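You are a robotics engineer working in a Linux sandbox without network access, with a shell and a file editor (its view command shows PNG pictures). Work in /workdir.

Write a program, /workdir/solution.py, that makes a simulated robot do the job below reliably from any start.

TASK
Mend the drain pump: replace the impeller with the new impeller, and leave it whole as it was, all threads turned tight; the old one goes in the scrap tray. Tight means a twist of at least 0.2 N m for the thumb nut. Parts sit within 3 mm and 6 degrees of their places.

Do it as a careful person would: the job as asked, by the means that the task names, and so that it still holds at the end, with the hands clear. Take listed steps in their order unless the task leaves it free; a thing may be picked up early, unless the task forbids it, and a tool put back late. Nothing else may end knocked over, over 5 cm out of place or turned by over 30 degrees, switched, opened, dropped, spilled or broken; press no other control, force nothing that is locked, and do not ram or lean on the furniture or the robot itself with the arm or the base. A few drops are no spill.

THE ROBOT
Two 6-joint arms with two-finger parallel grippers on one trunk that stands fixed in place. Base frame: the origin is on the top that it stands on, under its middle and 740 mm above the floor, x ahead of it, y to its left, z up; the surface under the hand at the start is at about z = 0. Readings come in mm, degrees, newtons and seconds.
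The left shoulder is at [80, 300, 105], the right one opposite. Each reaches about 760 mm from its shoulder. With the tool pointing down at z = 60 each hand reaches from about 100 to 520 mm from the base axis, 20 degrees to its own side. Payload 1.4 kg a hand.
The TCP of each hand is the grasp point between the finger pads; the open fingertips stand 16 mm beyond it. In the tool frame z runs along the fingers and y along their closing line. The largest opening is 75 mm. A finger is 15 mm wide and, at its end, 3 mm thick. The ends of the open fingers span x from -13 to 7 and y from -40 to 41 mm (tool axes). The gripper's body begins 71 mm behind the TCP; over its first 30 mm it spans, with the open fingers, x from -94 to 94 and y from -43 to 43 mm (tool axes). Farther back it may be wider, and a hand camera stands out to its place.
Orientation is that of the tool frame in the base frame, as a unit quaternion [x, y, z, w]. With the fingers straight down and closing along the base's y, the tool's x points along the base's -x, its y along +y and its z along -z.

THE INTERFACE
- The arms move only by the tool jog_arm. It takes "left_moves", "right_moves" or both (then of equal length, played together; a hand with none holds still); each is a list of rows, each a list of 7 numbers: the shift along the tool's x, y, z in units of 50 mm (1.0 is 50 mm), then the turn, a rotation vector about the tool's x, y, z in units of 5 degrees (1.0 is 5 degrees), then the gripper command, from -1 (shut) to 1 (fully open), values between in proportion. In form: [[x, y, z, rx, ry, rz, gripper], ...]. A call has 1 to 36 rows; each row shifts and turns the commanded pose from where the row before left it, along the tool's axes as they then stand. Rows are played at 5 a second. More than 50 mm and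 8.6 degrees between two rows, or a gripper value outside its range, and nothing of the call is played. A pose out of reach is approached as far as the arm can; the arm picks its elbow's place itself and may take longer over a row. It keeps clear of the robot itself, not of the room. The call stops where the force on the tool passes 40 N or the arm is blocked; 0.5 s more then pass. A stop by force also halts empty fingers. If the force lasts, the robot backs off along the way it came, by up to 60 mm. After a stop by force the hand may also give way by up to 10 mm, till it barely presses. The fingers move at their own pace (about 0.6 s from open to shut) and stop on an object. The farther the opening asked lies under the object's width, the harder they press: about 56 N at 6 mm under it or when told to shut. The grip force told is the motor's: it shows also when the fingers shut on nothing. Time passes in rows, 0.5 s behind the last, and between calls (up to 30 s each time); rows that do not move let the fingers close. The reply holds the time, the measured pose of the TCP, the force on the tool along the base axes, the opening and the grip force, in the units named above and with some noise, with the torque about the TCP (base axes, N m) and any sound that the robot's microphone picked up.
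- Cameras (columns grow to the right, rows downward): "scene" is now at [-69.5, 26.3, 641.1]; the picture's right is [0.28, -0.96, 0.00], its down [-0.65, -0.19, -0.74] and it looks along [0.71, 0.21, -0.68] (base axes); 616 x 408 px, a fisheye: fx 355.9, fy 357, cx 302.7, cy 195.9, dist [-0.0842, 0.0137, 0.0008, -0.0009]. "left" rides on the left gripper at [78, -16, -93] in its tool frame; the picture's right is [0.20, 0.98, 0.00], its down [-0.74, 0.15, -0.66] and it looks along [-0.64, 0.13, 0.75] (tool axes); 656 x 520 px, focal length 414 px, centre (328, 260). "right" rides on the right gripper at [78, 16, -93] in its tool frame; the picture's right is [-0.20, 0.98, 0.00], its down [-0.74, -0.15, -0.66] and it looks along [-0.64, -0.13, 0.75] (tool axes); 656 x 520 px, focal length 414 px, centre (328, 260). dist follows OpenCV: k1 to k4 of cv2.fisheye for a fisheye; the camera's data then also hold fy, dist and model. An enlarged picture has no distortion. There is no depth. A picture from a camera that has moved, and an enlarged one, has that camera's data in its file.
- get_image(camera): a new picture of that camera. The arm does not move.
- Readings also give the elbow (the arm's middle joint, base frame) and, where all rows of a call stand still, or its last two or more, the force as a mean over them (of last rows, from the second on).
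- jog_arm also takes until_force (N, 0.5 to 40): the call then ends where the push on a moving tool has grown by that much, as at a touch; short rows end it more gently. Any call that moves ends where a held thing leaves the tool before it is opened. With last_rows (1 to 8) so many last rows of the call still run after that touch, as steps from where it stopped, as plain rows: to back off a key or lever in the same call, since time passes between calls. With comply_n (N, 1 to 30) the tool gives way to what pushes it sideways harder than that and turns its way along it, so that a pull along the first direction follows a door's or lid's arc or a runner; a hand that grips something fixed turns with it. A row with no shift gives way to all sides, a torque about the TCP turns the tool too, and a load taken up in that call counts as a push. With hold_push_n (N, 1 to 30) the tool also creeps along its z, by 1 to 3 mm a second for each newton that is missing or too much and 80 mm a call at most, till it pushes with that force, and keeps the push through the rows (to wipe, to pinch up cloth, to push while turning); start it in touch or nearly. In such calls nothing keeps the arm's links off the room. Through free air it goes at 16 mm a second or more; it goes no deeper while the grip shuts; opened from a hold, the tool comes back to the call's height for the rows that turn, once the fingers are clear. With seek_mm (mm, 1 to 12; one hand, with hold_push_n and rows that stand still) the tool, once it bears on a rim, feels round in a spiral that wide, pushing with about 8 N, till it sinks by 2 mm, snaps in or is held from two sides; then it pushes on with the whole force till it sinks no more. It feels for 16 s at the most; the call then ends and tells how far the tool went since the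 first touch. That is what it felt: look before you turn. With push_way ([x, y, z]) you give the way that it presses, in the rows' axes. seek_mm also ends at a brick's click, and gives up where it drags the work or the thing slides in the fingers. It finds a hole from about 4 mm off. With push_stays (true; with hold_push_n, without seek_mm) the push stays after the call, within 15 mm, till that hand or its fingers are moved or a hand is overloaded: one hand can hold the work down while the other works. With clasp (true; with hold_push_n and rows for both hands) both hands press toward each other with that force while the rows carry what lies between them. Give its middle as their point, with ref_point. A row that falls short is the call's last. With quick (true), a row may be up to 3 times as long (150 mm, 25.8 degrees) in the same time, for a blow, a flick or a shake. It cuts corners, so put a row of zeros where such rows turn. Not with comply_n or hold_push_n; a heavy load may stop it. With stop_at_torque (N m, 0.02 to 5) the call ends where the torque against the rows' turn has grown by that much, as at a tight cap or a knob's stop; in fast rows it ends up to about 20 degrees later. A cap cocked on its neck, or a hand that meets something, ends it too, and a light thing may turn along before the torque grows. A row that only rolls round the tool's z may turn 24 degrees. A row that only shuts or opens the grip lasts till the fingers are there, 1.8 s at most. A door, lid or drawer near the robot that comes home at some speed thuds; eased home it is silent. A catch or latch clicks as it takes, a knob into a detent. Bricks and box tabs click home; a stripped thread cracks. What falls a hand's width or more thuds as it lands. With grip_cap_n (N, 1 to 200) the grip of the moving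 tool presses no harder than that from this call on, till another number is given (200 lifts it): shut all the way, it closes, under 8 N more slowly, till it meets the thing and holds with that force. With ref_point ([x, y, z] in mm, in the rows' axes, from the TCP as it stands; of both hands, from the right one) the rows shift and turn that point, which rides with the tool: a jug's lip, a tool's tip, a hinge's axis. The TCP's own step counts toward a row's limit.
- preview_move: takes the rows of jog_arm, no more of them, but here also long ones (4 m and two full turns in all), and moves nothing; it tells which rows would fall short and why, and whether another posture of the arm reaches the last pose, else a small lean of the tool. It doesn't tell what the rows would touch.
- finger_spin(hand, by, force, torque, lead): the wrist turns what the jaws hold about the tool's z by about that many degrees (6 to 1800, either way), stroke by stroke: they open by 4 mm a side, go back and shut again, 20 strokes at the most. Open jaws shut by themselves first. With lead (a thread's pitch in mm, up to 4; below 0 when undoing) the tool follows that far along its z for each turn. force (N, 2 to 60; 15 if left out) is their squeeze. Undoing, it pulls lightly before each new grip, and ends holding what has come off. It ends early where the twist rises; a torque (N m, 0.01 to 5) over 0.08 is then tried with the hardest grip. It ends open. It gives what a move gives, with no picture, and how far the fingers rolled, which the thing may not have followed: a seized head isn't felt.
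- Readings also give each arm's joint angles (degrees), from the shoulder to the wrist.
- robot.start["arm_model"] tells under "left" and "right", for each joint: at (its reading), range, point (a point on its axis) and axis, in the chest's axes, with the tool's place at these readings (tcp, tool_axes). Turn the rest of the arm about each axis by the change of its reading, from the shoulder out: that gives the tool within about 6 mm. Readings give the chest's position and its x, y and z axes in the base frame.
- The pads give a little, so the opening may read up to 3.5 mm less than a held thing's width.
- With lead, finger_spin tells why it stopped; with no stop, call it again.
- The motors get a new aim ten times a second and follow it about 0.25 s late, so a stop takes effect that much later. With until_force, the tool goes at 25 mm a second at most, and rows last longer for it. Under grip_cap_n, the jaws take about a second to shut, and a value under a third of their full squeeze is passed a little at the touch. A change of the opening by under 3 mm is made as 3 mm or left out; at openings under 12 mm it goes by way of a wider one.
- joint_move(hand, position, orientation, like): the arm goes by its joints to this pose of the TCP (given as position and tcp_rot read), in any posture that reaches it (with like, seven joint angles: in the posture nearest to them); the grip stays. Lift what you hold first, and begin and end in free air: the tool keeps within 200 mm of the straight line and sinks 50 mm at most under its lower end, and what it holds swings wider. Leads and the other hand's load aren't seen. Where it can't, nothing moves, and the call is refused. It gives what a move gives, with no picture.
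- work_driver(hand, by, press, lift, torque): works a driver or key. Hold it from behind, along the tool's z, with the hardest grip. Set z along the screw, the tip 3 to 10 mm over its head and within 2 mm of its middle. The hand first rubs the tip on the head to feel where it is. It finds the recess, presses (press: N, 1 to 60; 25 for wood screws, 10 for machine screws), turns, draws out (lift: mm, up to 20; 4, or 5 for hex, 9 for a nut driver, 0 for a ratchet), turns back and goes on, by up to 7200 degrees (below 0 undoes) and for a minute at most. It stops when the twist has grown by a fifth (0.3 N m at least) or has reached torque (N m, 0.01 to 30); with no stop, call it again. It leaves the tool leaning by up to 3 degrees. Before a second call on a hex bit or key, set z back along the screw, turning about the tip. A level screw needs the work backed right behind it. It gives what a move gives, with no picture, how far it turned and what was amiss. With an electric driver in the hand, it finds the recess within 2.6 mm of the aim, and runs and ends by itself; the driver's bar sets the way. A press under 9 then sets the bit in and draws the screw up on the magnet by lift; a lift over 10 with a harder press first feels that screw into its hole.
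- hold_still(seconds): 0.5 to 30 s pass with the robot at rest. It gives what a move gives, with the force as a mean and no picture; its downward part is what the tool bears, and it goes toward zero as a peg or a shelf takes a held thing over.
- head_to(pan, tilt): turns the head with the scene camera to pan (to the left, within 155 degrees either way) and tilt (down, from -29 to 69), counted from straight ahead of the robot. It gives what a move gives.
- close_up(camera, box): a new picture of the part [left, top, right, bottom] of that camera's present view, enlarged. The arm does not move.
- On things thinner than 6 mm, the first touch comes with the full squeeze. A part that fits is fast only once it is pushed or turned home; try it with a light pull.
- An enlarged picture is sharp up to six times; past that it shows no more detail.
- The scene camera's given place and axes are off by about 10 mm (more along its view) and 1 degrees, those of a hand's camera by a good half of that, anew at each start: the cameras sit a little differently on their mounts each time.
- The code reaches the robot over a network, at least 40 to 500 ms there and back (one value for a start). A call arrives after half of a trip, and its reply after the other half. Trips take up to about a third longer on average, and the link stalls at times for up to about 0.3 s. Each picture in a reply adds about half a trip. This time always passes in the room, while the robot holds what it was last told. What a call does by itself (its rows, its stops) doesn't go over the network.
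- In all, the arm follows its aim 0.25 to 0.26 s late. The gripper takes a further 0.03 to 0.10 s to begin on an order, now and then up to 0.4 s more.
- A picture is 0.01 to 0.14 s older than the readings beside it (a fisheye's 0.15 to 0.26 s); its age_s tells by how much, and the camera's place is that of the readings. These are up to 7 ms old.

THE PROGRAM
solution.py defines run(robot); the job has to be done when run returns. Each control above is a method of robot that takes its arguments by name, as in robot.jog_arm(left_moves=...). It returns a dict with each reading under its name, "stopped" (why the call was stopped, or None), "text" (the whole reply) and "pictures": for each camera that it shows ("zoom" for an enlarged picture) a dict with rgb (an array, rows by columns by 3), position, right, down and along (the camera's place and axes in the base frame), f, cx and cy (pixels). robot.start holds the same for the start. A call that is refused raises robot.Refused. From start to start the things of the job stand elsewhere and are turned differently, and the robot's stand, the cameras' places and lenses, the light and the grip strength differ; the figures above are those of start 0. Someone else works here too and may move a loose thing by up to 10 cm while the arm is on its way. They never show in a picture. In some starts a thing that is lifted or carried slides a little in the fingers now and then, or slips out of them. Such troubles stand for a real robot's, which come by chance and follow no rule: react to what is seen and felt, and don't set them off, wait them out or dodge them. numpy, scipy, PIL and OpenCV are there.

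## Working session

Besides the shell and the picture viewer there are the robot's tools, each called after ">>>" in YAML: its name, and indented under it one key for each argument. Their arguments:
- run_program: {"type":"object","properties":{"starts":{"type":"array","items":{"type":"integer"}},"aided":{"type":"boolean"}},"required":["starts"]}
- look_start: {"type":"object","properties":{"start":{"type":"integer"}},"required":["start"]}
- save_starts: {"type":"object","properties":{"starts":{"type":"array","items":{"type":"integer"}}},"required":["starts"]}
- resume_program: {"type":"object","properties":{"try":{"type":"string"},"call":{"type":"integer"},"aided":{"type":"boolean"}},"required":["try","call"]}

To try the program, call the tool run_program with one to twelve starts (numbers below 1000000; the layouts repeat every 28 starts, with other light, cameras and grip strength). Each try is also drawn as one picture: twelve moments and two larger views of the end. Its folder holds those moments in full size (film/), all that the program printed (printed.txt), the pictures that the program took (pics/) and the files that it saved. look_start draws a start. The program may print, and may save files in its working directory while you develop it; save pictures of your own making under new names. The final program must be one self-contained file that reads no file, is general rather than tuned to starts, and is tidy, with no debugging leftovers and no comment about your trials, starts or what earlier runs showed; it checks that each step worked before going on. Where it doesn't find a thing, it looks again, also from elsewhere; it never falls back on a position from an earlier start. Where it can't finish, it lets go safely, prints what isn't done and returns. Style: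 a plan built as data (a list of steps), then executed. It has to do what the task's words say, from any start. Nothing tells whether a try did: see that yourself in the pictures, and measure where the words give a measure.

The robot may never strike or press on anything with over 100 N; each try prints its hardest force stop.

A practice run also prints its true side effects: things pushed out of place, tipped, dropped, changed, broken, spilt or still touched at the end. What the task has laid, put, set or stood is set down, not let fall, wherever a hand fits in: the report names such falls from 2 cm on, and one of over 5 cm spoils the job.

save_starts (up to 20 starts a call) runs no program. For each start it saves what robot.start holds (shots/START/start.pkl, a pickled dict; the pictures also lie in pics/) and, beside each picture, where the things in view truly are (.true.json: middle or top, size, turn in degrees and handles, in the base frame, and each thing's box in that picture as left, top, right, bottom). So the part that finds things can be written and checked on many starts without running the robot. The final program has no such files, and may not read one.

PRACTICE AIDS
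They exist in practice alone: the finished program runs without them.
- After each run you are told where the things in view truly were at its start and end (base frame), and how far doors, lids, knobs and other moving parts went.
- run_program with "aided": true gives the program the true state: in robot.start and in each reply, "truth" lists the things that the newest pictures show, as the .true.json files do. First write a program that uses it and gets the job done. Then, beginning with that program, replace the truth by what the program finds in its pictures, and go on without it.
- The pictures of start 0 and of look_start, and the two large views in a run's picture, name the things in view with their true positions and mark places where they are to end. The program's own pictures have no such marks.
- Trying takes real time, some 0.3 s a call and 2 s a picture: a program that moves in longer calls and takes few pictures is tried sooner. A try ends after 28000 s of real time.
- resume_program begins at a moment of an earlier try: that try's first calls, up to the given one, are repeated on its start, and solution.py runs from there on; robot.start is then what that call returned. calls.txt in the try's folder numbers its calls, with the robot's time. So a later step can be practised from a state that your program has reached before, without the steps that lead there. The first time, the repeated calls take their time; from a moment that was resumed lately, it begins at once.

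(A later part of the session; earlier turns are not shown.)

```bash
cd /workdir && wc -l src/*.py && cat src/10_geometry.py src/20_shapes.py
```

```text
  151 src/10_geometry.py
  145 src/20_shapes.py
  235 src/30_vision.py
  187 src/40_arm.py
  156 src/50_things.py
  187 src/60_bench.py
  184 src/70_scout.py
  290 src/75_skills.py
   54 src/80_plan.py
 1589 total
"""Mend the drain pump: swap its impeller, scrap the old one, and close it up tight.

Lengths are in mm and angles in degrees. A pose is a 4 x 4 matrix.
"""
from collections import namedtuple
from functools import lru_cache, partial
from itertools import product

import cv2
import numpy as np
from scipy.spatial.transform import Rotation


class Trouble(Exception):
    """A step did not work."""


# ---------------------------------------------------------------- geometry

def rx(angle):
    c, s = np.cos(np.radians(angle)), np.sin(np.radians(angle))
    return np.array([[1, 0, 0], [0, c, -s], [0, s, c]])


def ry(angle):
    c, s = np.cos(np.radians(angle)), np.sin(np.radians(angle))
    return np.array([[c, 0, s], [0, 1, 0], [-s, 0, c]])


def rz(angle):
    c, s = np.cos(np.radians(angle)), np.sin(np.radians(angle))
    return np.array([[c, -s, 0], [s, c, 0], [0, 0, 1]])


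def frame(R=np.eye(3), p=(0, 0, 0)):
    T = np.eye(4)
    T[:3, :3], T[:3, 3] = R, p
    return T


def shift(x=0, y=0, z=0):
    return frame(p=(x, y, z))


def inv(T):
    return frame(T[:3, :3].T, -T[:3, :3].T @ T[:3, 3])


def act(T, points):
    return np.asarray(points, float) @ T[:3, :3].T + T[:3, 3]


def twist(v):
    return frame(Rotation.from_rotvec(v[3:], degrees=True).as_matrix(), v[:3])


def untwist(T):
    return np.r_[T[:3, 3], Rotation.from_matrix(T[:3, :3]).as_rotvec(degrees=True)]


def norm(v, axis=None):
    return np.linalg.norm(v, axis=axis)


def wrap(angle, period=360):
    return (angle + period / 2) % period - period / 2


def heading(T):
    return np.degrees(np.arctan2(T[1, 0], T[0, 0]))


def lean(T):
    """The angle between a pose's z and the upright."""
    return np.degrees(np.arccos(np.clip(T[2, 2], -1, 1)))


def standing(xy, yaw=0, z=0):
    return frame(rz(yaw), (xy[0], xy[1], z))


def pointing_down(p, yaw, tilt=0):
    """A tool pose; with a tilt the fingers point away from the hand's camera."""
    return frame(rz(yaw) @ np.diag([-1., 1, -1]) @ ry(-tilt), p)


def between(A, B, mm, degrees=6):
    """Poses along the straight way from A to B, without A."""
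    v = untwist(inv(A) @ B)
    n = int(np.ceil(max(norm(v[:3]) / mm, norm(v[3:]) / degrees, 1e-6)))
    return [A @ twist(v * (i + 1) / n) for i in range(n)]


# -------------------------------------------------------------- kinematics

SIDE = {'left': 1, 'right': -1}
LIMITS = np.array([[-148, 173], [-88, 118], [2, 175], [-88, 88], [2, 178], [-118, 118]], float)
UPPER_ARM, FOREARM, FOREARM_BEND, WRIST = 264.0, 252.24, 13.76, 74.0
WRIST_TO_TCP = np.array([44.2, 0, 166.2])


def arm_root(side):
    return np.array([60., 300 * SIDE[side], 105])


def arm_chain(side, q):
    """The tool's pose, and the places of shoulder, elbow and both wrist joints."""
    s = SIDE[side]
    R = rz(-s * q[0])
    joints = [arm_root(side) + R @ [20, 0, 0]]
    links = (0, 0, UPPER_ARM), ry(-FOREARM_BEND) @ [0, 0, FOREARM], (0, 0, WRIST)
    for angle, link in zip(q[1:4], links):
        R = R @ ry(angle)
        joints.append(joints[-1] + R @ link)
    R = R @ rx(-s * (q[4] - 90)) @ rz(-s * q[5])
    return frame(R, joints[-1] + R @ WRIST_TO_TCP), np.array(joints)


def forward(side, q):
    return arm_chain(side, q)[0]


def inverse(side, T):
    """Joint angles for a tool pose; beyond reach, the elbow's angle is out of range."""
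    s, R = SIDE[side], T[:3, :3]
    w = T[:3, 3] - R @ WRIST_TO_TCP - arm_root(side)
    swing = np.degrees(np.arctan2(w[1], w[0]))
    R = rz(-swing) @ R
    yaw = np.degrees(np.arcsin(np.clip(-R[1, 2], -1, 1)))
    pitch = np.degrees(np.arctan2(R[0, 2], R[2, 2])) % 360
    R = rx(-yaw) @ ry(-pitch) @ R
    roll = np.degrees(np.arctan2(R[1, 0], R[0, 0]))
    out = np.hypot(w[0], w[1]) - 20 - WRIST * np.sin(np.radians(pitch))
    up = w[2] - WRIST * np.cos(np.radians(pitch))
    c = (out ** 2 + up ** 2 - UPPER_ARM ** 2 - FOREARM ** 2) / (2 * UPPER_ARM * FOREARM)
    bend = np.arccos(c) if abs(c) <= 1 else -1.
    shoulder = np.degrees(np.arctan2(out, up) - np.arctan2(FOREARM * np.sin(bend), UPPER_ARM + FOREARM * c))
    elbow = np.degrees(bend) + FOREARM_BEND
    return np.array([-s * swing, shoulder, elbow, pitch - shoulder - elbow, 90 - s * yaw, -s * roll])


def joint_room(q):
    """How far the nearest joint is from its end."""
    return min((q - LIMITS[:, 0]).min(), (LIMITS[:, 1] - q).min())


def joint_steps(a, b, degrees):
    n = int(abs(b - a).max() / degrees) + 1
    return [a + (b - a) * (i + 1) / n for i in range(n)]


# ------------------------------------------------------------------ shapes

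Solid = namedtuple('Solid', 'round colour R centre half')
ROD_AXES = {'x': ry(90), 'y': rx(-90), 'z': np.eye(3)}


def rod(colour, radius, low, high, at=(0, 0), axis='z'):
    centre = np.insert(np.array(at, float), 'xyz'.index(axis), (low + high) / 2)
    return Solid(True, colour, ROD_AXES[axis], centre, np.array([radius, radius, (high - low) / 2]))


def block(colour, x, y, z, R=np.eye(3)):
    spans = np.array([x, y, z], float)
    return Solid(False, colour, R, R @ spans.mean(1), (spans[:, 1] - spans[:, 0]) / 2)


def strut(a, b, radius):
    """A rod from one point to another."""
    way = np.subtract(b, a)
    R = rz(np.degrees(np.arctan2(way[1], way[0]))) @ ry(np.degrees(np.arccos(way[2] / norm(way))))
    return Solid(True, 'robot', R, np.add(a, b) / 2, np.array([radius, radius, norm(way) / 2]))


def both(size):
    return -size, size


def hole(radius, z, at=(0, 0)):
    return rod('black', radius, z, z + .05, at)


def moved(shape, T):
    return [s._replace(R=T[:3, :3] @ s.R, centre=act(T, s.centre)) for s in shape]


def grown(shape, mm):
    return [s._replace(half=s.half + mm) for s in shape]


def bounds(shape):
    """The lowest and highest x, y and z of a shape."""
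    corners = np.array([s.centre + way * (abs(s.R) @ s.half) for s in shape for way in both(1)])
    return np.c_[corners.min(0), corners.max(0)]


def impeller(colour):
    vanes = [block(colour, both(18.5), both(1), (0, 12), rz(angle)) for angle in (0, 60, 120)]
    return [rod(colour, 18.9, 0, 1.8), rod(colour, 7.2, 0, 23.8), *vanes]


# Each shape stands on z = 0, with the line of the pump's two studs along x.
STUD, STUD_TOP = 46, 138
BASE = [
    block('slate', both(75), both(49.9), (0, 4.5)),
    block('black', both(29.9), both(22.1), (4.5, 33)),
    block('copper', both(18), (22, 42.8), (8.7, 39.6)),
    rod('black', 17, 33, 52.5),
    rod('black', 32.9, 52.5, 59.1),
    block('black', both(55.2), both(10.1), (53.6, 58.7)),
    rod('orange', 29.1, 59.1, 64.1),
    hole(23.2, 64.1),
    rod('steel', 2.9, 64.1, 77.3),
    *[rod('steel', 4, 4.5, 6.2, (x, y)) for x in both(65.5) for y in both(40.2)],
    *[rod('steel', 2.6, 58.7, 137.1, (x, 0)) for x in both(STUD)]]
VOLUTE = [
    rod('grey', 27.9, 0, 30),
    block('grey', both(40), both(1.5), (0, 30)),
    rod('grey', 9.3, 0, 65.7, (18.5, 13.6), 'x'),
    *[rod('grey', 8, 0, 30, (x, 0)) for x in both(STUD)],
    *[hole(3.4, 30, (x, 0)) for x in both(STUD)],
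    hole(9.2, 30)]
CHAMBER = [
    rod('blue', 27.6, 0, 26.1),
    block('blue', both(40), both(1.5), (0, 28.7)),
    rod('blue', 9.4, -67.5, 0, (-18.2, 14.2), 'x'),
    rod('black', 20.4, 26.1, 29.9),
    block('black', both(2.8), both(17.8), (29.9, 33.4)),
    *[rod('blue', 8, 0, 29.9, (x, 0)) for x in both(STUD)],
    *[hole(3.4, 29.9, (x, 0)) for x in both(STUD)]]
NUT = [rod('brass', 12.7, 5.4, 15), rod('brass', 7.1, 0, 5.4), hole(3, 15)]
TRAY_FLOOR = 4
TRAY = [
    block('red', both(53), both(48), (0, TRAY_FLOOR)),
    *[rod('red', 6, 0, 21.5, (x, y)) for x in both(49) for y in both(44)],
    *[block('red', (52.5, 55), both(44), (0, 21.5), rz(angle)) for angle in (0, 180)],
    *[block('red', both(49), (47.5, 50), (0, 21.5), rz(angle)) for angle in (0, 180)]]
LEAFLET = [block('white', both(210), (0, 2), (0, 306), rx(-30)), block('white', both(210), (4, 193), (0, 2))]

# What the robot keeps its hands out of: the mast, its foot and the feet of the arms.
MAST = strut((33, 0, 0), (-188, 0, 600), 28)
STAND = [
    MAST,
    rod('robot', 60, -50, 70, (-8, 0)),
    *[rod('robot', 67, -50, 135, (60, y)) for y in both(300)],
    *[rod('robot', 52, y - 110, y + 110, (60, 25), 'y') for y in both(300)]]

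# The outer front edge and the inner back edge of a finger; y counts from its pad.
FINGER_EDGES = (
    np.array([[5.4, 3.53, 14], [5.38, 4.59, 8], [5.4, 6.01, 0], [5.32, 7.45, -8], [5.62, 10.31, -16],
              [5.56, 14.6, -26], [5.6, 18.75, -36], [5.54, 22.99, -46]]),
    np.array([[-9.17, .06, 14], [-21.84, .37, 0], [-34.64, 1.33, -14], [-47.53, 2.17, -28]]))


# ------------------------------------------------------------ keeping clear

class Obstacles:
    def __init__(self, solids):
        self.round, _, self.R, self.centre, self.half = (np.array(column) for column in zip(*solids))

    def gaps(self, balls):
        """How far each ball, given as x, y, z and radius, is from the nearest solid."""
        p = abs((balls[:, :3] - self.centre[:, None]) @ self.R)
        p[self.round, :, 0] = p[self.round, :, 1] = norm(p[self.round, :, :2], 2)
        d = p - self.half[:, None]
        d[self.round, :, 1] = -np.inf
        return (norm(np.maximum(d, 0), 2) + np.minimum(d.max(2), 0)).min(0) - balls[:, 3]


@lru_cache(None)
def hand_balls(side, opening):
    """Balls that fill a hand and its camera, in the tool's frame."""
    balls = [(x, y, -92, 22) for x in (-74, -44, -14) for y in both(22)]
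    balls += [(-44, 0, -130, 45), (20, 0, -92, 22), (52, -10 * SIDE[side], -95, 22), (87, -18 * SIDE[side], -104, 24)]
    balls += [(x, y, -63, 6) for x in range(-100, 1, 20) for y in both(opening / 2 + 19)]
    for z, thickness in (16, 3), (8, 5), (0, 6), (-10, 8), (-22, 12), (-36, 18), (-52, 24):
        back, r = -7 - .9 * (17 - z), thickness / 2
        balls += [(x, y, z, r) for x in np.linspace(back + r, 5.4 - r, int(2 - back / 14)) for y in both(opening / 2 + r)]
    return np.array(balls, float)


def arm_balls(side, q, hand):
    """The balls of a hand, followed by those of its arm, and the places of the arm's joints."""
    T, joints = arm_chain(side, q)
    along = np.array([.65, 1, 1.25, 1.5, 1.75, 2, 3])
    links = [np.interp(along, range(4), column) for column in joints.T]
    return np.r_[np.c_[act(T, hand[:, :3]), hand[:, 3]], np.c_[(*links, [40, 55, 42, 40, 40, 48, 42])]], joints


def arm_solids(side, q):
    T, joints = arm_chain(side, q)
    links = [strut(a + .15 * (a - b), b + .15 * (b - a), 48) for a, b in zip(joints[:-1], joints[1:])]
    return [*links, *moved([block('robot', (-105, 110), both(55), (-150, -60)),
                            block('robot', (-70, 6), both(60), (-60, 18))], T)]
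```

```bash
cd /workdir && cat src/30_vision.py
```

```text
# ------------------------------------------------ fitting shapes to pictures

Edges = namedtuple('Edges', 'points pixels normals weights')
Fit = namedtuple('Fit', 'pose cov score count')
POOR_IN_SHADING = 'black', 'orange', 'red'
SEEN, FOUND, SURELY_FOUND = .5, .6, .75  # scores of a fit


class Picture:
    """A picture without distortion. Poses given to it are in its camera's frame."""

    def __init__(self, data, scale=1):
        self.rgb = cv2.resize(data['rgb'], None, fx=scale, fy=scale, interpolation=cv2.INTER_AREA)
        self.f, self.centre = data['f'] * scale, np.array([data['cx'], data['cy']]) * scale - .5
        self.size = np.array(self.rgb.shape[1::-1])
        U, _, V = np.linalg.svd(np.c_[data['right'], data['down'], data['along']])
        self.camera = frame(U @ V, data['position'])
        self.hidden = np.zeros(self.rgb.shape[:2], np.uint8)
        root = np.sqrt(cv2.GaussianBlur(self.rgb.astype(np.float32), (0, 0), .7) + 8)
        grey = root.mean(2, keepdims=True)
        self.tones = np.concatenate([grey, 1.2 * (root - grey)], 2)
        self.ridge_maps = None

    def project(self, points):
        return points[..., :2] / np.maximum(points[..., 2:], 1) * self.f + self.centre

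    def rays(self, pixels):
        return np.c_[(pixels - self.centre) / self.f, np.ones(len(pixels))]

    def hide(self, points, margin):
        """Leave the hull of these points out of all fits."""
        hull = cv2.convexHull(self.project(points).clip(-5000, 5000).astype(np.int32))
        cv2.fillConvexPoly(self.hidden, hull, 1)
        cv2.polylines(self.hidden, [hull], True, 1, 2 * margin)

    def shows(self, pixels):
        inside = ((pixels > 4) & (pixels < self.size - 5)).all(1)
        u, v = pixels[inside].round().astype(int).T
        inside[inside] = self.hidden[v, u] == 0
        return inside

    def cast(self, bodies, pixels):
        """Depth, solid's number and face normal of the first thing under each pixel."""
        rays = self.rays(pixels)
        depth, which, normal = np.full(len(rays), 1e9), np.full(len(rays), -1), np.zeros((len(rays), 3))
        for k, (solid, T) in enumerate((s, T) for shape, T in bodies for s in shape):
            R = T[:3, :3] @ solid.R
            o, d = -(act(T, solid.centre) @ R) / solid.half, rays @ R / solid.half
            d[abs(d) < 1e-12] = 1e-12
            a, b = (-1 - o) / d, (1 - o) / d
            near, far = np.minimum(a, b), np.maximum(a, b)
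            if solid.round:
                A, B = d[:, 0] ** 2 + d[:, 1] ** 2, d[:, :2] @ o[:2]
                D = B * B - A * (o[:2] @ o[:2] - 1)
                root = np.sqrt(np.maximum(D, 0))
                near[:, 0] = near[:, 1] = np.where(D > 0, (-B - root) / A, 1e9)
                far[:, 0] = far[:, 1] = (root - B) / A
            t = near.max(1)
            hit = np.flatnonzero((t < far.min(1)) & (t > 0) & (t < depth))
            face = near[hit].argmax(1)
            n = np.eye(3)[face] * -np.sign(d[hit])
            if solid.round:
                n = np.where(face[:, None] < 2, (o + t[hit, None] * d[hit]) * [1, 1, 0], n)
            depth[hit], which[hit], normal[hit] = t[hit], k, n @ R.T
        return depth, which, normal

    def across(self, T, points, tangents):
        """Pixels and edge normals of points, and whether their edge is seen from its side."""
        seen = act(T, points)
        pixels = self.project(seen)
        step = self.project(act(T, points + .1 * tangents)) - pixels
        length = norm(step, 1) + 1e-9
        return pixels, step[:, ::-1] * [1, -1] / length[:, None], (seen[:, 2] > 20) & (length * seen[:, 2] > .02 * self.f)

    def edges(self, shape, T, others=(), gap=3.5):
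        """The edges of a shape that should show, every few pixels."""
        step = gap * norm(act(T, shape[0].centre)) / self.f
        lines = [outline(solid, inv(T)[:3, 3], step) for solid in shape]
        points, tangents = (np.vstack(part) for part in zip(*lines))
        owner = np.repeat(np.arange(len(shape)), [len(p) for p, _ in lines])
        pixels, normals, ok = self.across(T, points, tangents)
        ok &= self.shows(pixels)
        points, owner, pixels, normals = points[ok], owner[ok], pixels[ok], normals[ok]
        bodies = [(shape, T), *others]
        beside = pixels + np.array([-2.5, -.3, .3, 2.5])[:, None, None] * normals
        depth, which, face = self.cast(bodies, beside.reshape(-1, 2))
        depth, which, face = depth.reshape(4, -1), which.reshape(4, -1), face.reshape(4, -1, 3)
        colour = np.array([s.colour for body in bodies for s in body[0]] + [''])[which]
        crease = ((face[:-1] * face[1:]).sum(2) < .6) & (which[:-1] >= 0) & (which[1:] >= 0) & (colour[1:] != 'red')
        contrast = colour[:-1] != colour[1:]
        ok = (which[1:3] == owner).any(0) & (depth[1:3].min(0) > act(T, points)[:, 2] - 2.5)
        ok &= ~(crease | contrast)[::2].any(0)
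        ok &= contrast[1] | ((crease[1] | (abs(depth[1] - depth[2]) > 4)) & ~np.isin(colour[1], POOR_IN_SHADING))
        return Edges(points[ok], pixels[ok], normals[ok], np.where(contrast[1], 1, .5)[ok])

    def match(self, edges, reach):
        """For each edge point the nearest strong change of tone across it, and its strength."""
        steps = np.arange(-reach - 2, reach + 2.01, .5)
        along, profile = edges.normals[:, ::-1] * [1, -1], 0
        for k in (-1.2, 0, 1.2):
            at = ((edges.pixels + k * along)[:, None] + steps[:, None] * edges.normals[:, None]).astype(np.float32)
            profile = profile + cv2.remap(self.tones, at, None, cv2.INTER_LINEAR, borderMode=cv2.BORDER_REPLICATE) / 3
        change, steps = norm(profile[:, 4:] - profile[:, :-4], 2), steps[3:-3]
        before, here, after = change[:, :-2], change[:, 1:-1], change[:, 2:]
        merit = ((here >= after) & (here > before)) * np.minimum(here, 2) * np.exp(-.5 * (steps / (.8 * reach)) ** 2)
        best = np.arange(len(merit)), merit.argmax(1)
        a, b, c = before[best], here[best], after[best]
        offset = steps[best[1]] + .25 * np.clip((a - c) / np.minimum(a - 2 * b + c, -1e-6), -1, 1)
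        return edges.pixels + offset[:, None] * edges.normals, (merit[best] > 0) * np.clip((b - .25) / .75, 0, 1)

    def support(self, edges):
        """Roughly, how many more edge points the picture bears out than not."""
        if not len(edges.points):
            return 0
        goals, strength = self.match(edges, 3)
        return (strength * (norm(goals - edges.pixels, 1) < 2) - .45) @ edges.weights

    def ridges(self):
        """Half-size maps of edge strength, for eight directions."""
        if self.ridge_maps is None:
            soft = cv2.GaussianBlur(self.tones, (0, 0), 1.2)
            gx, gy = cv2.Sobel(soft, -1, 1, 0) / 8, cv2.Sobel(soft, -1, 0, 1) / 8
            maps = []
            for angle in np.arange(8) * np.pi / 8:
                c, s = np.float32([np.cos(angle), np.sin(angle)])
                m = np.clip(norm(gx * c + gy * s, 2) - 1.5 * norm(gy * c - gx * s, 2), 0, .35) * (self.hidden == 0)
                m = cv2.GaussianBlur(cv2.dilate(m, np.ones((3, 3))), (0, 0), 1.5)[::2, ::2]
                maps.append(m - .7 * cv2.blur(m, (15, 15)))
            self.ridge_maps = np.array(maps)
        return self.ridge_maps

    def slide(self, edges, T, reach, scales):
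        """Votes and poses, got by sliding and scaling the edges over the picture."""
        k, pad = int(reach / 2), 40
        maps = np.pad(self.ridges(), ((0, 0), (k + pad, k + pad), (k + pad, k + pad)))
        way = np.round(np.arctan2(edges.normals[:, 1], edges.normals[:, 0]) / np.pi * 8).astype(int) % 8
        middle = act(T, edges.points.mean(0))
        for scale in scales:
            scaled = frame(p=middle * (1 / scale - 1)) @ T
            at = (self.project(act(scaled, edges.points)) / 2).round().astype(int) + pad
            at = at.clip(0, np.array(maps.shape[:0:-1]) - 2 * k - 1)
            votes = sum(w * maps[a, v:v + 2 * k + 1, u:u + 2 * k + 1] for (u, v), a, w in zip(at, way, edges.weights))
            v, u = np.unravel_index(votes.argmax(), votes.shape)
            step = np.array([u - k, v - k]) * 2 * middle[2] / scale / self.f
            yield votes.max() / np.sqrt(edges.weights.sum()), shift(*step) @ scaled

    def refine(self, edges_at, expected, cov, T, reaches):
        """Pull a pose onto the picture's edges; cov tells how far it may be from the expected one."""
        trust = np.linalg.inv(cov)
        for reach in reaches:
            edges = edges_at(T)
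            if len(edges.points) < 12:
                return Fit(expected, cov, 0, 0)
            goals, strength = self.match(edges, reach)
            strength = strength * edges.weights
            for _ in range(4):
                seen = act(T, edges.points)
                miss = ((goals - self.project(seen)) * edges.normals).sum(1)
                slope = np.c_[edges.normals, -(edges.normals * seen[:, :2]).sum(1) / seen[:, 2]]
                slope = slope * (self.f / seen[:, 2:]) @ T[:3, :3]
                J = np.c_[slope, np.radians(np.cross(edges.points, slope))]
                w = strength / (1 + (miss / max(.6, reach / 3)) ** 2) ** 2 / 3
                H = J.T @ (J * w[:, None]) + trust
                T = T @ twist(np.linalg.solve(H, J.T @ (w * miss) - trust @ untwist(inv(expected) @ T)))
        return Fit(T, np.linalg.inv(H), (strength * (abs(miss) < 1)).sum() / edges.weights.sum(), len(miss))

    def fit(self, edges_at, expected, cov, wide=0, scales=(.89, .925, .96, 1, 1.04, 1.08, 1.12), turns=(np.eye(3),)):
        """The best pose near the expected one, or within so many pixels of it at one of these turns."""
        slid = []
        for guess in [expected @ frame(turn) for turn in turns if wide]:
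            edges = edges_at(guess)
            if len(edges.points) >= 12:
                slid += [(votes, guess, T) for votes, T in self.slide(edges, guess, wide, scales)]
        starts = [(0, expected, expected), *sorted(slid, key=lambda start: -start[0])[:4]]
        return max((self.refine(edges_at, guess, cov, T, (10, 8, 6, 4, 3, 2)) for _, guess, T in starts),
                   key=lambda fit: fit.score)


def outline(solid, eye, step):
    """Points and tangents on a solid's edges and silhouettes."""
    points, tangents = [], []

    def line(through, axis):
        n = max(1, int(2 * solid.half[axis] / step))
        row = np.tile(np.array(through, float), (n, 1))
        row[:, axis] = (np.arange(n) + .5) / n * 2 - 1
        points.append(row)
        tangents.append(np.tile(np.eye(3)[axis], (n, 1)))

    if solid.round:
        a = np.linspace(0, 2 * np.pi, max(10, int(2 * np.pi * solid.half[0] / step)), endpoint=False)
        for end in both(1):
            points.append(np.c_[np.cos(a), np.sin(a), np.full(len(a), end)])
            tangents.append(np.c_[-np.sin(a), np.cos(a), 0 * a])
        x, y, _ = (eye - solid.centre) @ solid.R / solid.half
        if np.hypot(x, y) > 1:
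            for a in np.arctan2(y, x) + np.array(both(np.arccos(1 / np.hypot(x, y)))):
                line((np.cos(a), np.sin(a), 0), 2)
    else:
        for axis in range(3):
            for u in both(1):
                for v in both(1):
                    line(np.insert([u, v], axis, 0), axis)
    return np.vstack(points) * solid.half @ solid.R.T + solid.centre, np.vstack(tangents) @ solid.R.T


def finger_edges(picture, T, width):
    """The silhouettes of both fingers, as their own camera sees them."""
    points, tangents = [], []
    for side in both(1):
        for line in FINGER_EDGES:
            line = (line + [0, width / 2, 0]) * [1, side, 1]
            for a, b in zip(line[:-1], line[1:]):
                n = int(abs(a[2] - b[2]) / 1.5)
                points.append(a + (np.arange(n)[:, None] + .5) / n * (b - a))
                tangents.append(np.tile((b - a) / norm(b - a), (n, 1)))
    points = np.vstack(points)
    pixels, normals, ok = picture.across(T, points, np.vstack(tangents))
    ok &= picture.shows(pixels) & ((points[:, 0] > 0) | (np.sign(points[:, 1]) * inv(T)[1, 3] < width / 2 - 6))
    return Edges(points[ok], pixels[ok], normals[ok], np.ones(ok.sum()))


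def hide_gripper(picture, T, width):
    tip = [[5.4, 0, 17], [-7, 0, 17], [5.4, 3, 17], [5.4, 7.5, -8], [5.4, 0, -8], [-29, 1, -8]]
    root = [[5.4, 7.5, -8], [5.4, 0, -8], [-29, 1, -8], [5.5, 26, -52], [5.5, 26, -70], [5.5, 2, -70], [-78, 4, -60]]
    for side in both(1):
        for hull in (tip, root):
            picture.hide(act(T, (np.array(hull) + [0, width / 2, 0]) * [1, side, 1]), 4)
    picture.hide(act(T, [[x, y, z] for x in (-100, 4) for y in both(62) for z in (-57, -75)]), 4)


def spread(*deviations):
    return np.diag(np.square(np.array(deviations, float)))
```

```bash
cd /workdir && cat src/40_arm.py src/50_things.py
```

```text
# --------------------------------------------------------------------- arms

OPEN = 75
STIFFNESS = np.radians([80, 80, 80, 10, 10, 10])  # N m a degree
FRICTION = np.array([.3, .6, .55, .6, .5, .4])  # how far a joint stays behind its aim
PLAY = np.array([.13, 0, 0, .03, .07, .03])  # how far a link stays behind its motor


class Arm:
    """One soft arm. Its true joint angles are its readings plus offsets that its camera keeps up to date."""

    def __init__(self, robot, side):
        self.robot, self.side, self.opening = robot, side, OPEN
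        self.offsets, self.doubt = np.zeros(6), spread(1.2, 1.5, 1.5, 2.5, 2, 2.5)
        self.q, self.play, self.heard, self.dead_ends = None, np.zeros(6), '', []
        self.note(robot.start)
        self.command = forward(side, self.q)
        self.mount = inv(self.command) @ Picture(robot.start['pictures'][side]).camera
        self.eye = self.mount

    def note(self, reply):
        R = Rotation.from_quat(reply[self.side + '_tcp_rot']).as_matrix()
        q = inverse(self.side, frame(R, reply[self.side + '_position']))
        if self.q is not None:
            play = np.clip(self.play + q - self.q, -PLAY, PLAY)
            self.offsets, self.play = self.offsets + self.play - play, play
            self.doubt = self.doubt + spread(.5, .6, .6, .7, .6, .7) * min(1, .03 + norm(q - self.q) / 40)
        self.q, self.width, self.angles = q, reply[self.side + '_width'], list(reply[self.side + '_joint angles'])
        self.moment = np.array(reply[self.side + '_moment'])
        self.heard += str(reply.get('heard', ''))
        return reply

    @property
    def pose(self):
        return forward(self.side, self.q + self.offsets)

    def joints(self, T):
        """The readings at which the tool truly has this pose."""
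        return inverse(self.side, T) - self.offsets

    def slopes(self):
        """How the tool shifts and turns, along the base's axes, with each joint."""
        R, T = self.pose[:3, :3], self.pose
        steps = [untwist(inv(T) @ forward(self.side, self.q + self.offsets + .01 * e)) / .01 for e in np.eye(6)]
        return np.array([np.r_[R @ step[:3], R @ step[3:]] for step in steps]).T

    def rows(self, aims, mm=45, degrees=8.3):
        rows, grip = [], float(np.clip(self.opening / OPEN * 2 - 1, -1, 1))
        for aim in aims:
            for T in between(self.command, aim, mm, degrees):
                rows.append([*(untwist(inv(self.command) @ T) / [50, 50, 50, 5, 5, 5]).tolist(), grip])
                self.command = T
        return rows

    def jog(self, rows, **options):
        """Play rows. Returns False if a stop that was asked for cut them short."""
        for i in range(0, len(rows), 36):
            reply = self.note(self.robot.jog_arm(**{self.side + '_moves': rows[i:i + 36]}, **options))
            if reply['stopped']:
                self.resume_command()
                if 'stop_at_torque' in options:
                    return False
                raise Trouble(reply['stopped'])
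            if 'out of reach' in reply['text']:
                self.resume_command()
                self.dead_ends.append(self.q)
                raise Trouble(f'the {self.side} arm cannot go on this way')
        return True

    def aim(self, q):
        return forward(self.side, np.clip(q, LIMITS[:, 0] + .3, LIMITS[:, 1] - .3))

    def follow(self, path, wait=0, **options):
        """Go through joint readings, leading each joint by what its friction holds back."""
        aims = [self.aim(q + FRICTION * np.clip((q - last) / .35, -1, 1)) for last, q in zip([self.q, *path], path)]
        sizes = (60, 25) if options.get('quick') else ()
        return self.jog(self.rows([self.command] * wait + aims, *sizes), **options)

    def line(self, T, mm=15):
        """Move the tool straight to a pose, by so many mm a row."""
        self.follow([self.joints(P) for P in between(self.pose, T, mm)])

    def miss(self, T):
        """How far the tool's place and heading are from a pose, by parts and in all."""
        miss = np.r_[(T - self.pose)[:3, 3], wrap(heading(T) - heading(self.pose))]
        return miss, norm(miss * [1, 1, .4, .7])

    def nudge(self, T, mm):
        """Correct a small miss to within so many mm. Friction holds the joints that are not needed."""
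        used, lead = [0, 1, 3, 5], np.zeros(6)
        for _ in range(4):
            miss, far = self.miss(T)
            if far < mm:
                break
            step = np.zeros(6)
            step[used] = np.linalg.solve(self.slopes()[[0, 1, 2, 5]][:, used], miss)
            way = np.sign(step) * (abs(step) > np.array([.11, .3, 1, .13, 1, .8]) * mm)
            lead = np.where(way == np.sign(lead), lead + way * .15, .7 * way * FRICTION)
            self.jog(self.rows([self.aim(self.q + step + lead)]))

    def raised(self, T, mm):
        """A pose, raised by the shoulder alone; along that way the tool does not stray."""
        return forward(self.side, inverse(self.side, T) + np.eye(6)[1] * mm / self.slopes()[2, 1])

    def lower(self, T, beyond=20):
        """Go down toward a pose until the tool stays behind its aim. Returns its height over the pose."""
        aim, lags = self.pose[2, 3] - T[2, 3], [3]
        while aim > -beyond and lags[-1] < np.median(lags) + 4:
            aim -= 10 if aim > 16 and len(lags) > 3 else 4
            self.follow([self.joints(shift(z=aim) @ T)])
            lags.append(self.pose[2, 3] - T[2, 3] - aim)
        return self.pose[2, 3] - T[2, 3]

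    def pull(self, most):
        """Aim ever higher, by so many mm at most. Tells whether the tool came along."""
        start = self.pose
        for aim in range(9, most + 1, 5):
            self.follow([self.joints(shift(z=aim) @ start)])
            if self.pose[2, 3] - start[2, 3] > aim / 3:
                return True
        self.relax()
        return False

    def press(self, T, force):
        """Bear straight down with so many newtons on something that holds the tool at this pose."""
        torques = -force * np.degrees(self.slopes()[2]) / 1000
        self.jog(self.rows([self.aim(self.joints(T) + torques / STIFFNESS)], 6, 2))

    def relax(self):
        """Stop pressing on whatever the tool touches."""
        self.jog(self.rows([self.aim(self.q)]))

    def fingers(self, opening):
        self.opening = opening
        self.jog(self.rows([self.command]))

    def grip(self, thing):
        self.fingers(max(thing.grasp.width - 10, 0))
        if not self.holds(thing):
            raise Trouble(f'the fingers did not get hold of the {thing.name}')

    def holds(self, thing):
        return -5 < self.width - thing.grasp.width < 4

    def resume_command(self):
        """Make the commanded pose known again, after a call that moved it by itself."""
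        self.command = self.aim(self.q)
        self.note(self.robot.joint_move(
            hand=self.side, like=self.angles, position=self.command[:3, 3].tolist(),
            orientation=Rotation.from_matrix(self.command[:3, :3]).as_quat().tolist()))

    def look(self, lens=np.asarray):
        data = self.robot.get_image(camera=self.side)['pictures'][self.side]
        picture = Picture(dict(data, rgb=lens(data['rgb'])))
        picture.camera = self.pose @ self.eye
        hide_gripper(picture, inv(self.eye), self.width)
        return picture

    def find_eye(self):
        """Measure where the camera sits on the hand, from the fingers in its picture."""
        picture = Picture(self.robot.get_image(camera=self.side)['pictures'][self.side])
        fit = picture.fit(lambda T: finger_edges(picture, T, self.width), inv(self.mount),
                          spread(8, 8, 8, .4, .4, .4), 70, np.arange(.84, 1.19, .03))
        if fit.score > .7:
            self.eye = inv(fit.pose)
        return fit.score > .7

    def sight(self, picture, shape, place, others, wide, slack):
        """Correct the joint offsets by a shape, and its place as far as slack allows. Returns the fit and the place."""
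        def view(offsets):
            return inv(forward(self.side, self.q + offsets) @ self.eye) @ place
        expected = view(self.offsets)
        J = np.array([untwist(inv(expected) @ view(self.offsets + .01 * e)) / .01 for e in np.eye(6)]).T
        prior = J @ self.doubt @ J.T + slack
        edges_at = partial(picture.edges, shape, others=others)
        fit = picture.fit(edges_at, expected, prior)
        if fit.score < SURELY_FOUND:
            fit = picture.fit(edges_at, expected, prior, wide)
        if fit.score > SEEN:
            place = place @ twist(slack @ np.linalg.solve(prior, untwist(inv(expected) @ fit.pose)))
            picture.camera = place @ inv(fit.pose)
            self.offsets = inverse(self.side, picture.camera @ inv(self.eye)) - self.q
            gain = np.linalg.solve(prior, J @ self.doubt).T
            self.doubt = self.doubt - gain @ (prior - fit.cov) @ gain.T
        return fit, place


# ------------------------------------------------------------------- things

# The height of the fingertips over a thing's foot, its width there, the opening to come with,
# the tool's headings from which it can be held, and how far the arm may strain to pull it off.
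Grasp = namedtuple('Grasp', 'tips width opening turns pull')
ALL_ROUND = range(0, 360, 10)

# Where a part belongs on the pump, how far over that place it meets its stud or shaft,
# how far over it it comes to rest, and whether it has to be pressed home from there.
Seat = namedtuple('Seat', 'pose meets stays pressed')
HOME, NEARLY_HOME = 2.5, 3.8

# The patch of colour that gives a thing away, and a lens through which its outline shows best.
Cue = namedtuple('Cue', 'rgb height radius alone lens', defaults=[1.6, np.asarray])


def log_colour(rgb):
    """Brightness, red over green and blue over green."""
    return np.log(np.add(rgb, 12.)) @ [[1 / 3, 1, 0], [1 / 3, -1, -1], [1 / 3, 0, 1]]


def only_red(rgb):
    return np.uint8(255 * np.clip(5 * log_colour(rgb)[..., [1, 1, 1]] - 1.6, 0, 1))


def without_print(rgb):
    return cv2.morphologyEx(rgb, cv2.MORPH_CLOSE, np.ones((21, 21)))


class Thing:
    """A thing that stands on the table, sits on the pump or is held by an arm."""

    def __init__(self, name, shape, cue, period=360, grasp=None, seat=None, spout=None):
        self.name, self.shape, self.cue, self.period = name, shape, cue, period
        self.grasp, self.seat, self.spout = grasp, seat, spout
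        self.box = bounds([solid for solid in shape if bounds([solid])[2, 1] > 10])
        self.radius = abs(bounds(shape)[:2]).max()
        self.on = self.at = self.last_seen = None
        self.not_at = []

    def put(self, at, on=None):
        self.at, self.on = at, on

    def lose(self):
        self.last_seen = self.pose
        self.put(None)

    @property
    def pose(self):
        return self.on.pose @ self.at if self.on else self.at

    @property
    def rise(self):
        """How high a part on the pump sits over its seat."""
        return self.at[2, 3] - self.seat.pose[2, 3]

    @property
    def in_place(self):
        """Whether it sits on the pump, the right way round and as low as it can be put."""
        if not isinstance(self.on, Thing) or self.spout and abs(heading(self.at)) > 90:
            return False
        return self.rise < (1 if self.seat.pressed else self.seat.stays + NEARLY_HOME)

    def tool(self, yaw, tilt):
        """The tool's pose for holding the thing, in the thing's frame."""
        T = pointing_down((0, 0, 0), yaw, tilt)
        pad, tip = act(T, (-4, 0, 12)), act(T, [(5.4, 0, 18), (-7, 0, 18)])[:, 2].min()
        return shift(-pad[0], -pad[1], self.grasp.tips - tip) @ T

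    def balls(self):
        """Points all over the thing's box, in the frame of what carries it."""
        grid = list(product(*(np.linspace(low, high, 3) for low, high in self.box)))
        return np.c_[act(self.at, grid), np.zeros(len(grid))]


def the_things():
    blue, white = (20, 45, 97), (140, 145, 145)
    nut = NUT, Cue((186, 165, 70), 12, 12), 10, Grasp(4.5, 25.4, 42, ALL_ROUND, 14)
    body = Grasp(7, 55.5, OPEN, (0, 180), 40)
    hub = Grasp(13.5, 14.4, 32, ALL_ROUND, 60)
    shaft = Seat(shift(z=64), 15, 3.5, True)
    things = [
        Thing('pump', BASE, Cue(blue, 115, 28)),
        Thing('scrap tray', TRAY, Cue((100, 26, 28), 10, 45, lens=only_red), 180),
        Thing('leaflet', LEAFLET, Cue(white, 100, 150, 0, without_print), 120),
        Thing('new impeller', impeller('white'), Cue(white, 10, 17), 60, hub, shaft),
        Thing('old impeller', impeller('brown'), Cue((95, 75, 50), 10, 17), 60, hub, shaft),
        Thing('volute', VOLUTE, Cue((115, 120, 125), 22, 28), 360, body, Seat(shift(z=65), 73, 0, False), VOLUTE[2]),
        Thing('lint chamber', CHAMBER, Cue(blue, 22, 28), 360, body, Seat(shift(z=95), 43, 0, False), CHAMBER[2]),
        Thing('first thumb nut', *nut, Seat(shift(-STUD, 0, 125), 13, 5.5, False)),
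        Thing('second thumb nut', *nut, Seat(shift(STUD, 0, 125), 13, 5.5, False))]
    return {thing.name: thing for thing in things}


# -------------------------------------------------------------- looking round

class View:
    """A whole picture of any camera, in which to look for things on the table."""

    def __init__(self, robot, name, pose=None):
        self.robot, self.name = robot, name
        self.data = robot.get_image(camera=name)['pictures'][name]
        self.camera = Picture(self.data).camera if pose is None else pose
        self.size = np.array(self.data['rgb'].shape[1::-1])

    def pixels(self, points):
        data, p = self.data, act(inv(self.camera), points)
        off = norm(p[..., :2], -1) + 1e-9
        angle = np.minimum(np.arctan2(off, p[..., 2]), 1.3)
        far = angle * np.polyval([*data['dist'][::-1], 1], angle ** 2) if 'dist' in data else np.tan(angle)
        return p[..., :2] * (far / off)[..., None] * [data['f'], data.get('fy', data['f'])] + [data['cx'], data['cy']]

    def spots(self, cue, known):
        """The places, likeliest first, where a colour stands out; known solids count for little."""
        covered = np.zeros(self.size[::-1], np.uint8)
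        for solid in known:
            hull = cv2.convexHull(self.pixels(outline(solid, self.camera[:3, 3], 20)[0]).astype(np.int32))
            cv2.fillConvexPoly(covered, hull, 1)
        wanted = log_colour(cue.rgb)
        tolerance = np.array([.7, *[.13 + .3 * norm(wanted[1:])] * 2])
        like = np.exp(-np.square((log_colour(self.data['rgb']) - wanted) / tolerance).sum(2))
        like *= 1 - .85 * cv2.dilate(covered, np.ones((13, 13)))
        step = max(cue.radius / 5, 3)
        x, y = np.meshgrid(np.arange(-350, 600, step), np.arange(-600, 600, step))
        points = np.dstack([x, y, np.full_like(x, cue.height)])
        like = cv2.remap(like.astype(np.float32), self.pixels(points).astype(np.float32) - .5, None, cv2.INTER_LINEAR)
        patch, around = (cv2.GaussianBlur(like, (0, 0), size * cue.radius / step, borderType=cv2.BORDER_CONSTANT)
                         for size in (.6, 1.8))
        merit = patch - cue.alone * around
        peaks = (merit == cv2.dilate(merit, np.ones((7, 7)))) & (merit > .015)
        return points[peaks][np.argsort(-merit[peaks])]

    def close_up(self, point, radius):
        half = min(radius / norm(point - self.camera[:3, 3]) * self.data['f'], self.size.min() / 2)
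        middle = self.pixels(point).clip(half, self.size - half)
        box = [int(value) for value in (*(middle - half), *(middle + half))]
        return self.robot.close_up(camera=self.name, box=box)['pictures']['zoom']

    def examine(self, thing, shape, spot, known):
        """The score and the place of a shape that stands on the table near a spot."""
        data, eye = self.close_up(spot, thing.radius + 40 + thing.cue.radius), self.camera[:3, 3]
        data = dict(data, rgb=thing.cue.lens(data['rgb']))
        others, away = [(known, inv(self.camera))], spot - eye
        place = standing(spot, np.degrees(np.arctan2(away[1], away[0])) - 90)
        rough = Picture(data, min(1, 70 * norm(away) / thing.radius / data['f']))
        for picture, reach, scales, turns in (
                (rough, 40 + thing.cue.radius, (1,), np.arange(-thing.period / 2, thing.period / 2, 10)),
                (Picture(data), 8 + thing.radius / 8, (.975, 1, 1.025), np.arange(0, thing.period / 2 + 1, 90))):
            fit = picture.fit(lambda T: picture.edges(shape, T, others), inv(self.camera) @ place,
                              spread(25, 25, 20, 1.5, 1.5, 10), reach * picture.f / norm(away), scales, map(rz, turns))
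            T = self.camera @ fit.pose
            place = standing(eye + (T[:3, 3] - eye) * eye[2] / (eye[2] - T[2, 3]), heading(T))
        in_sight = fit.count / max(len(picture.edges(shape, fit.pose).points), 80)
        return fit.score * min(in_sight / .6, 1), place
```

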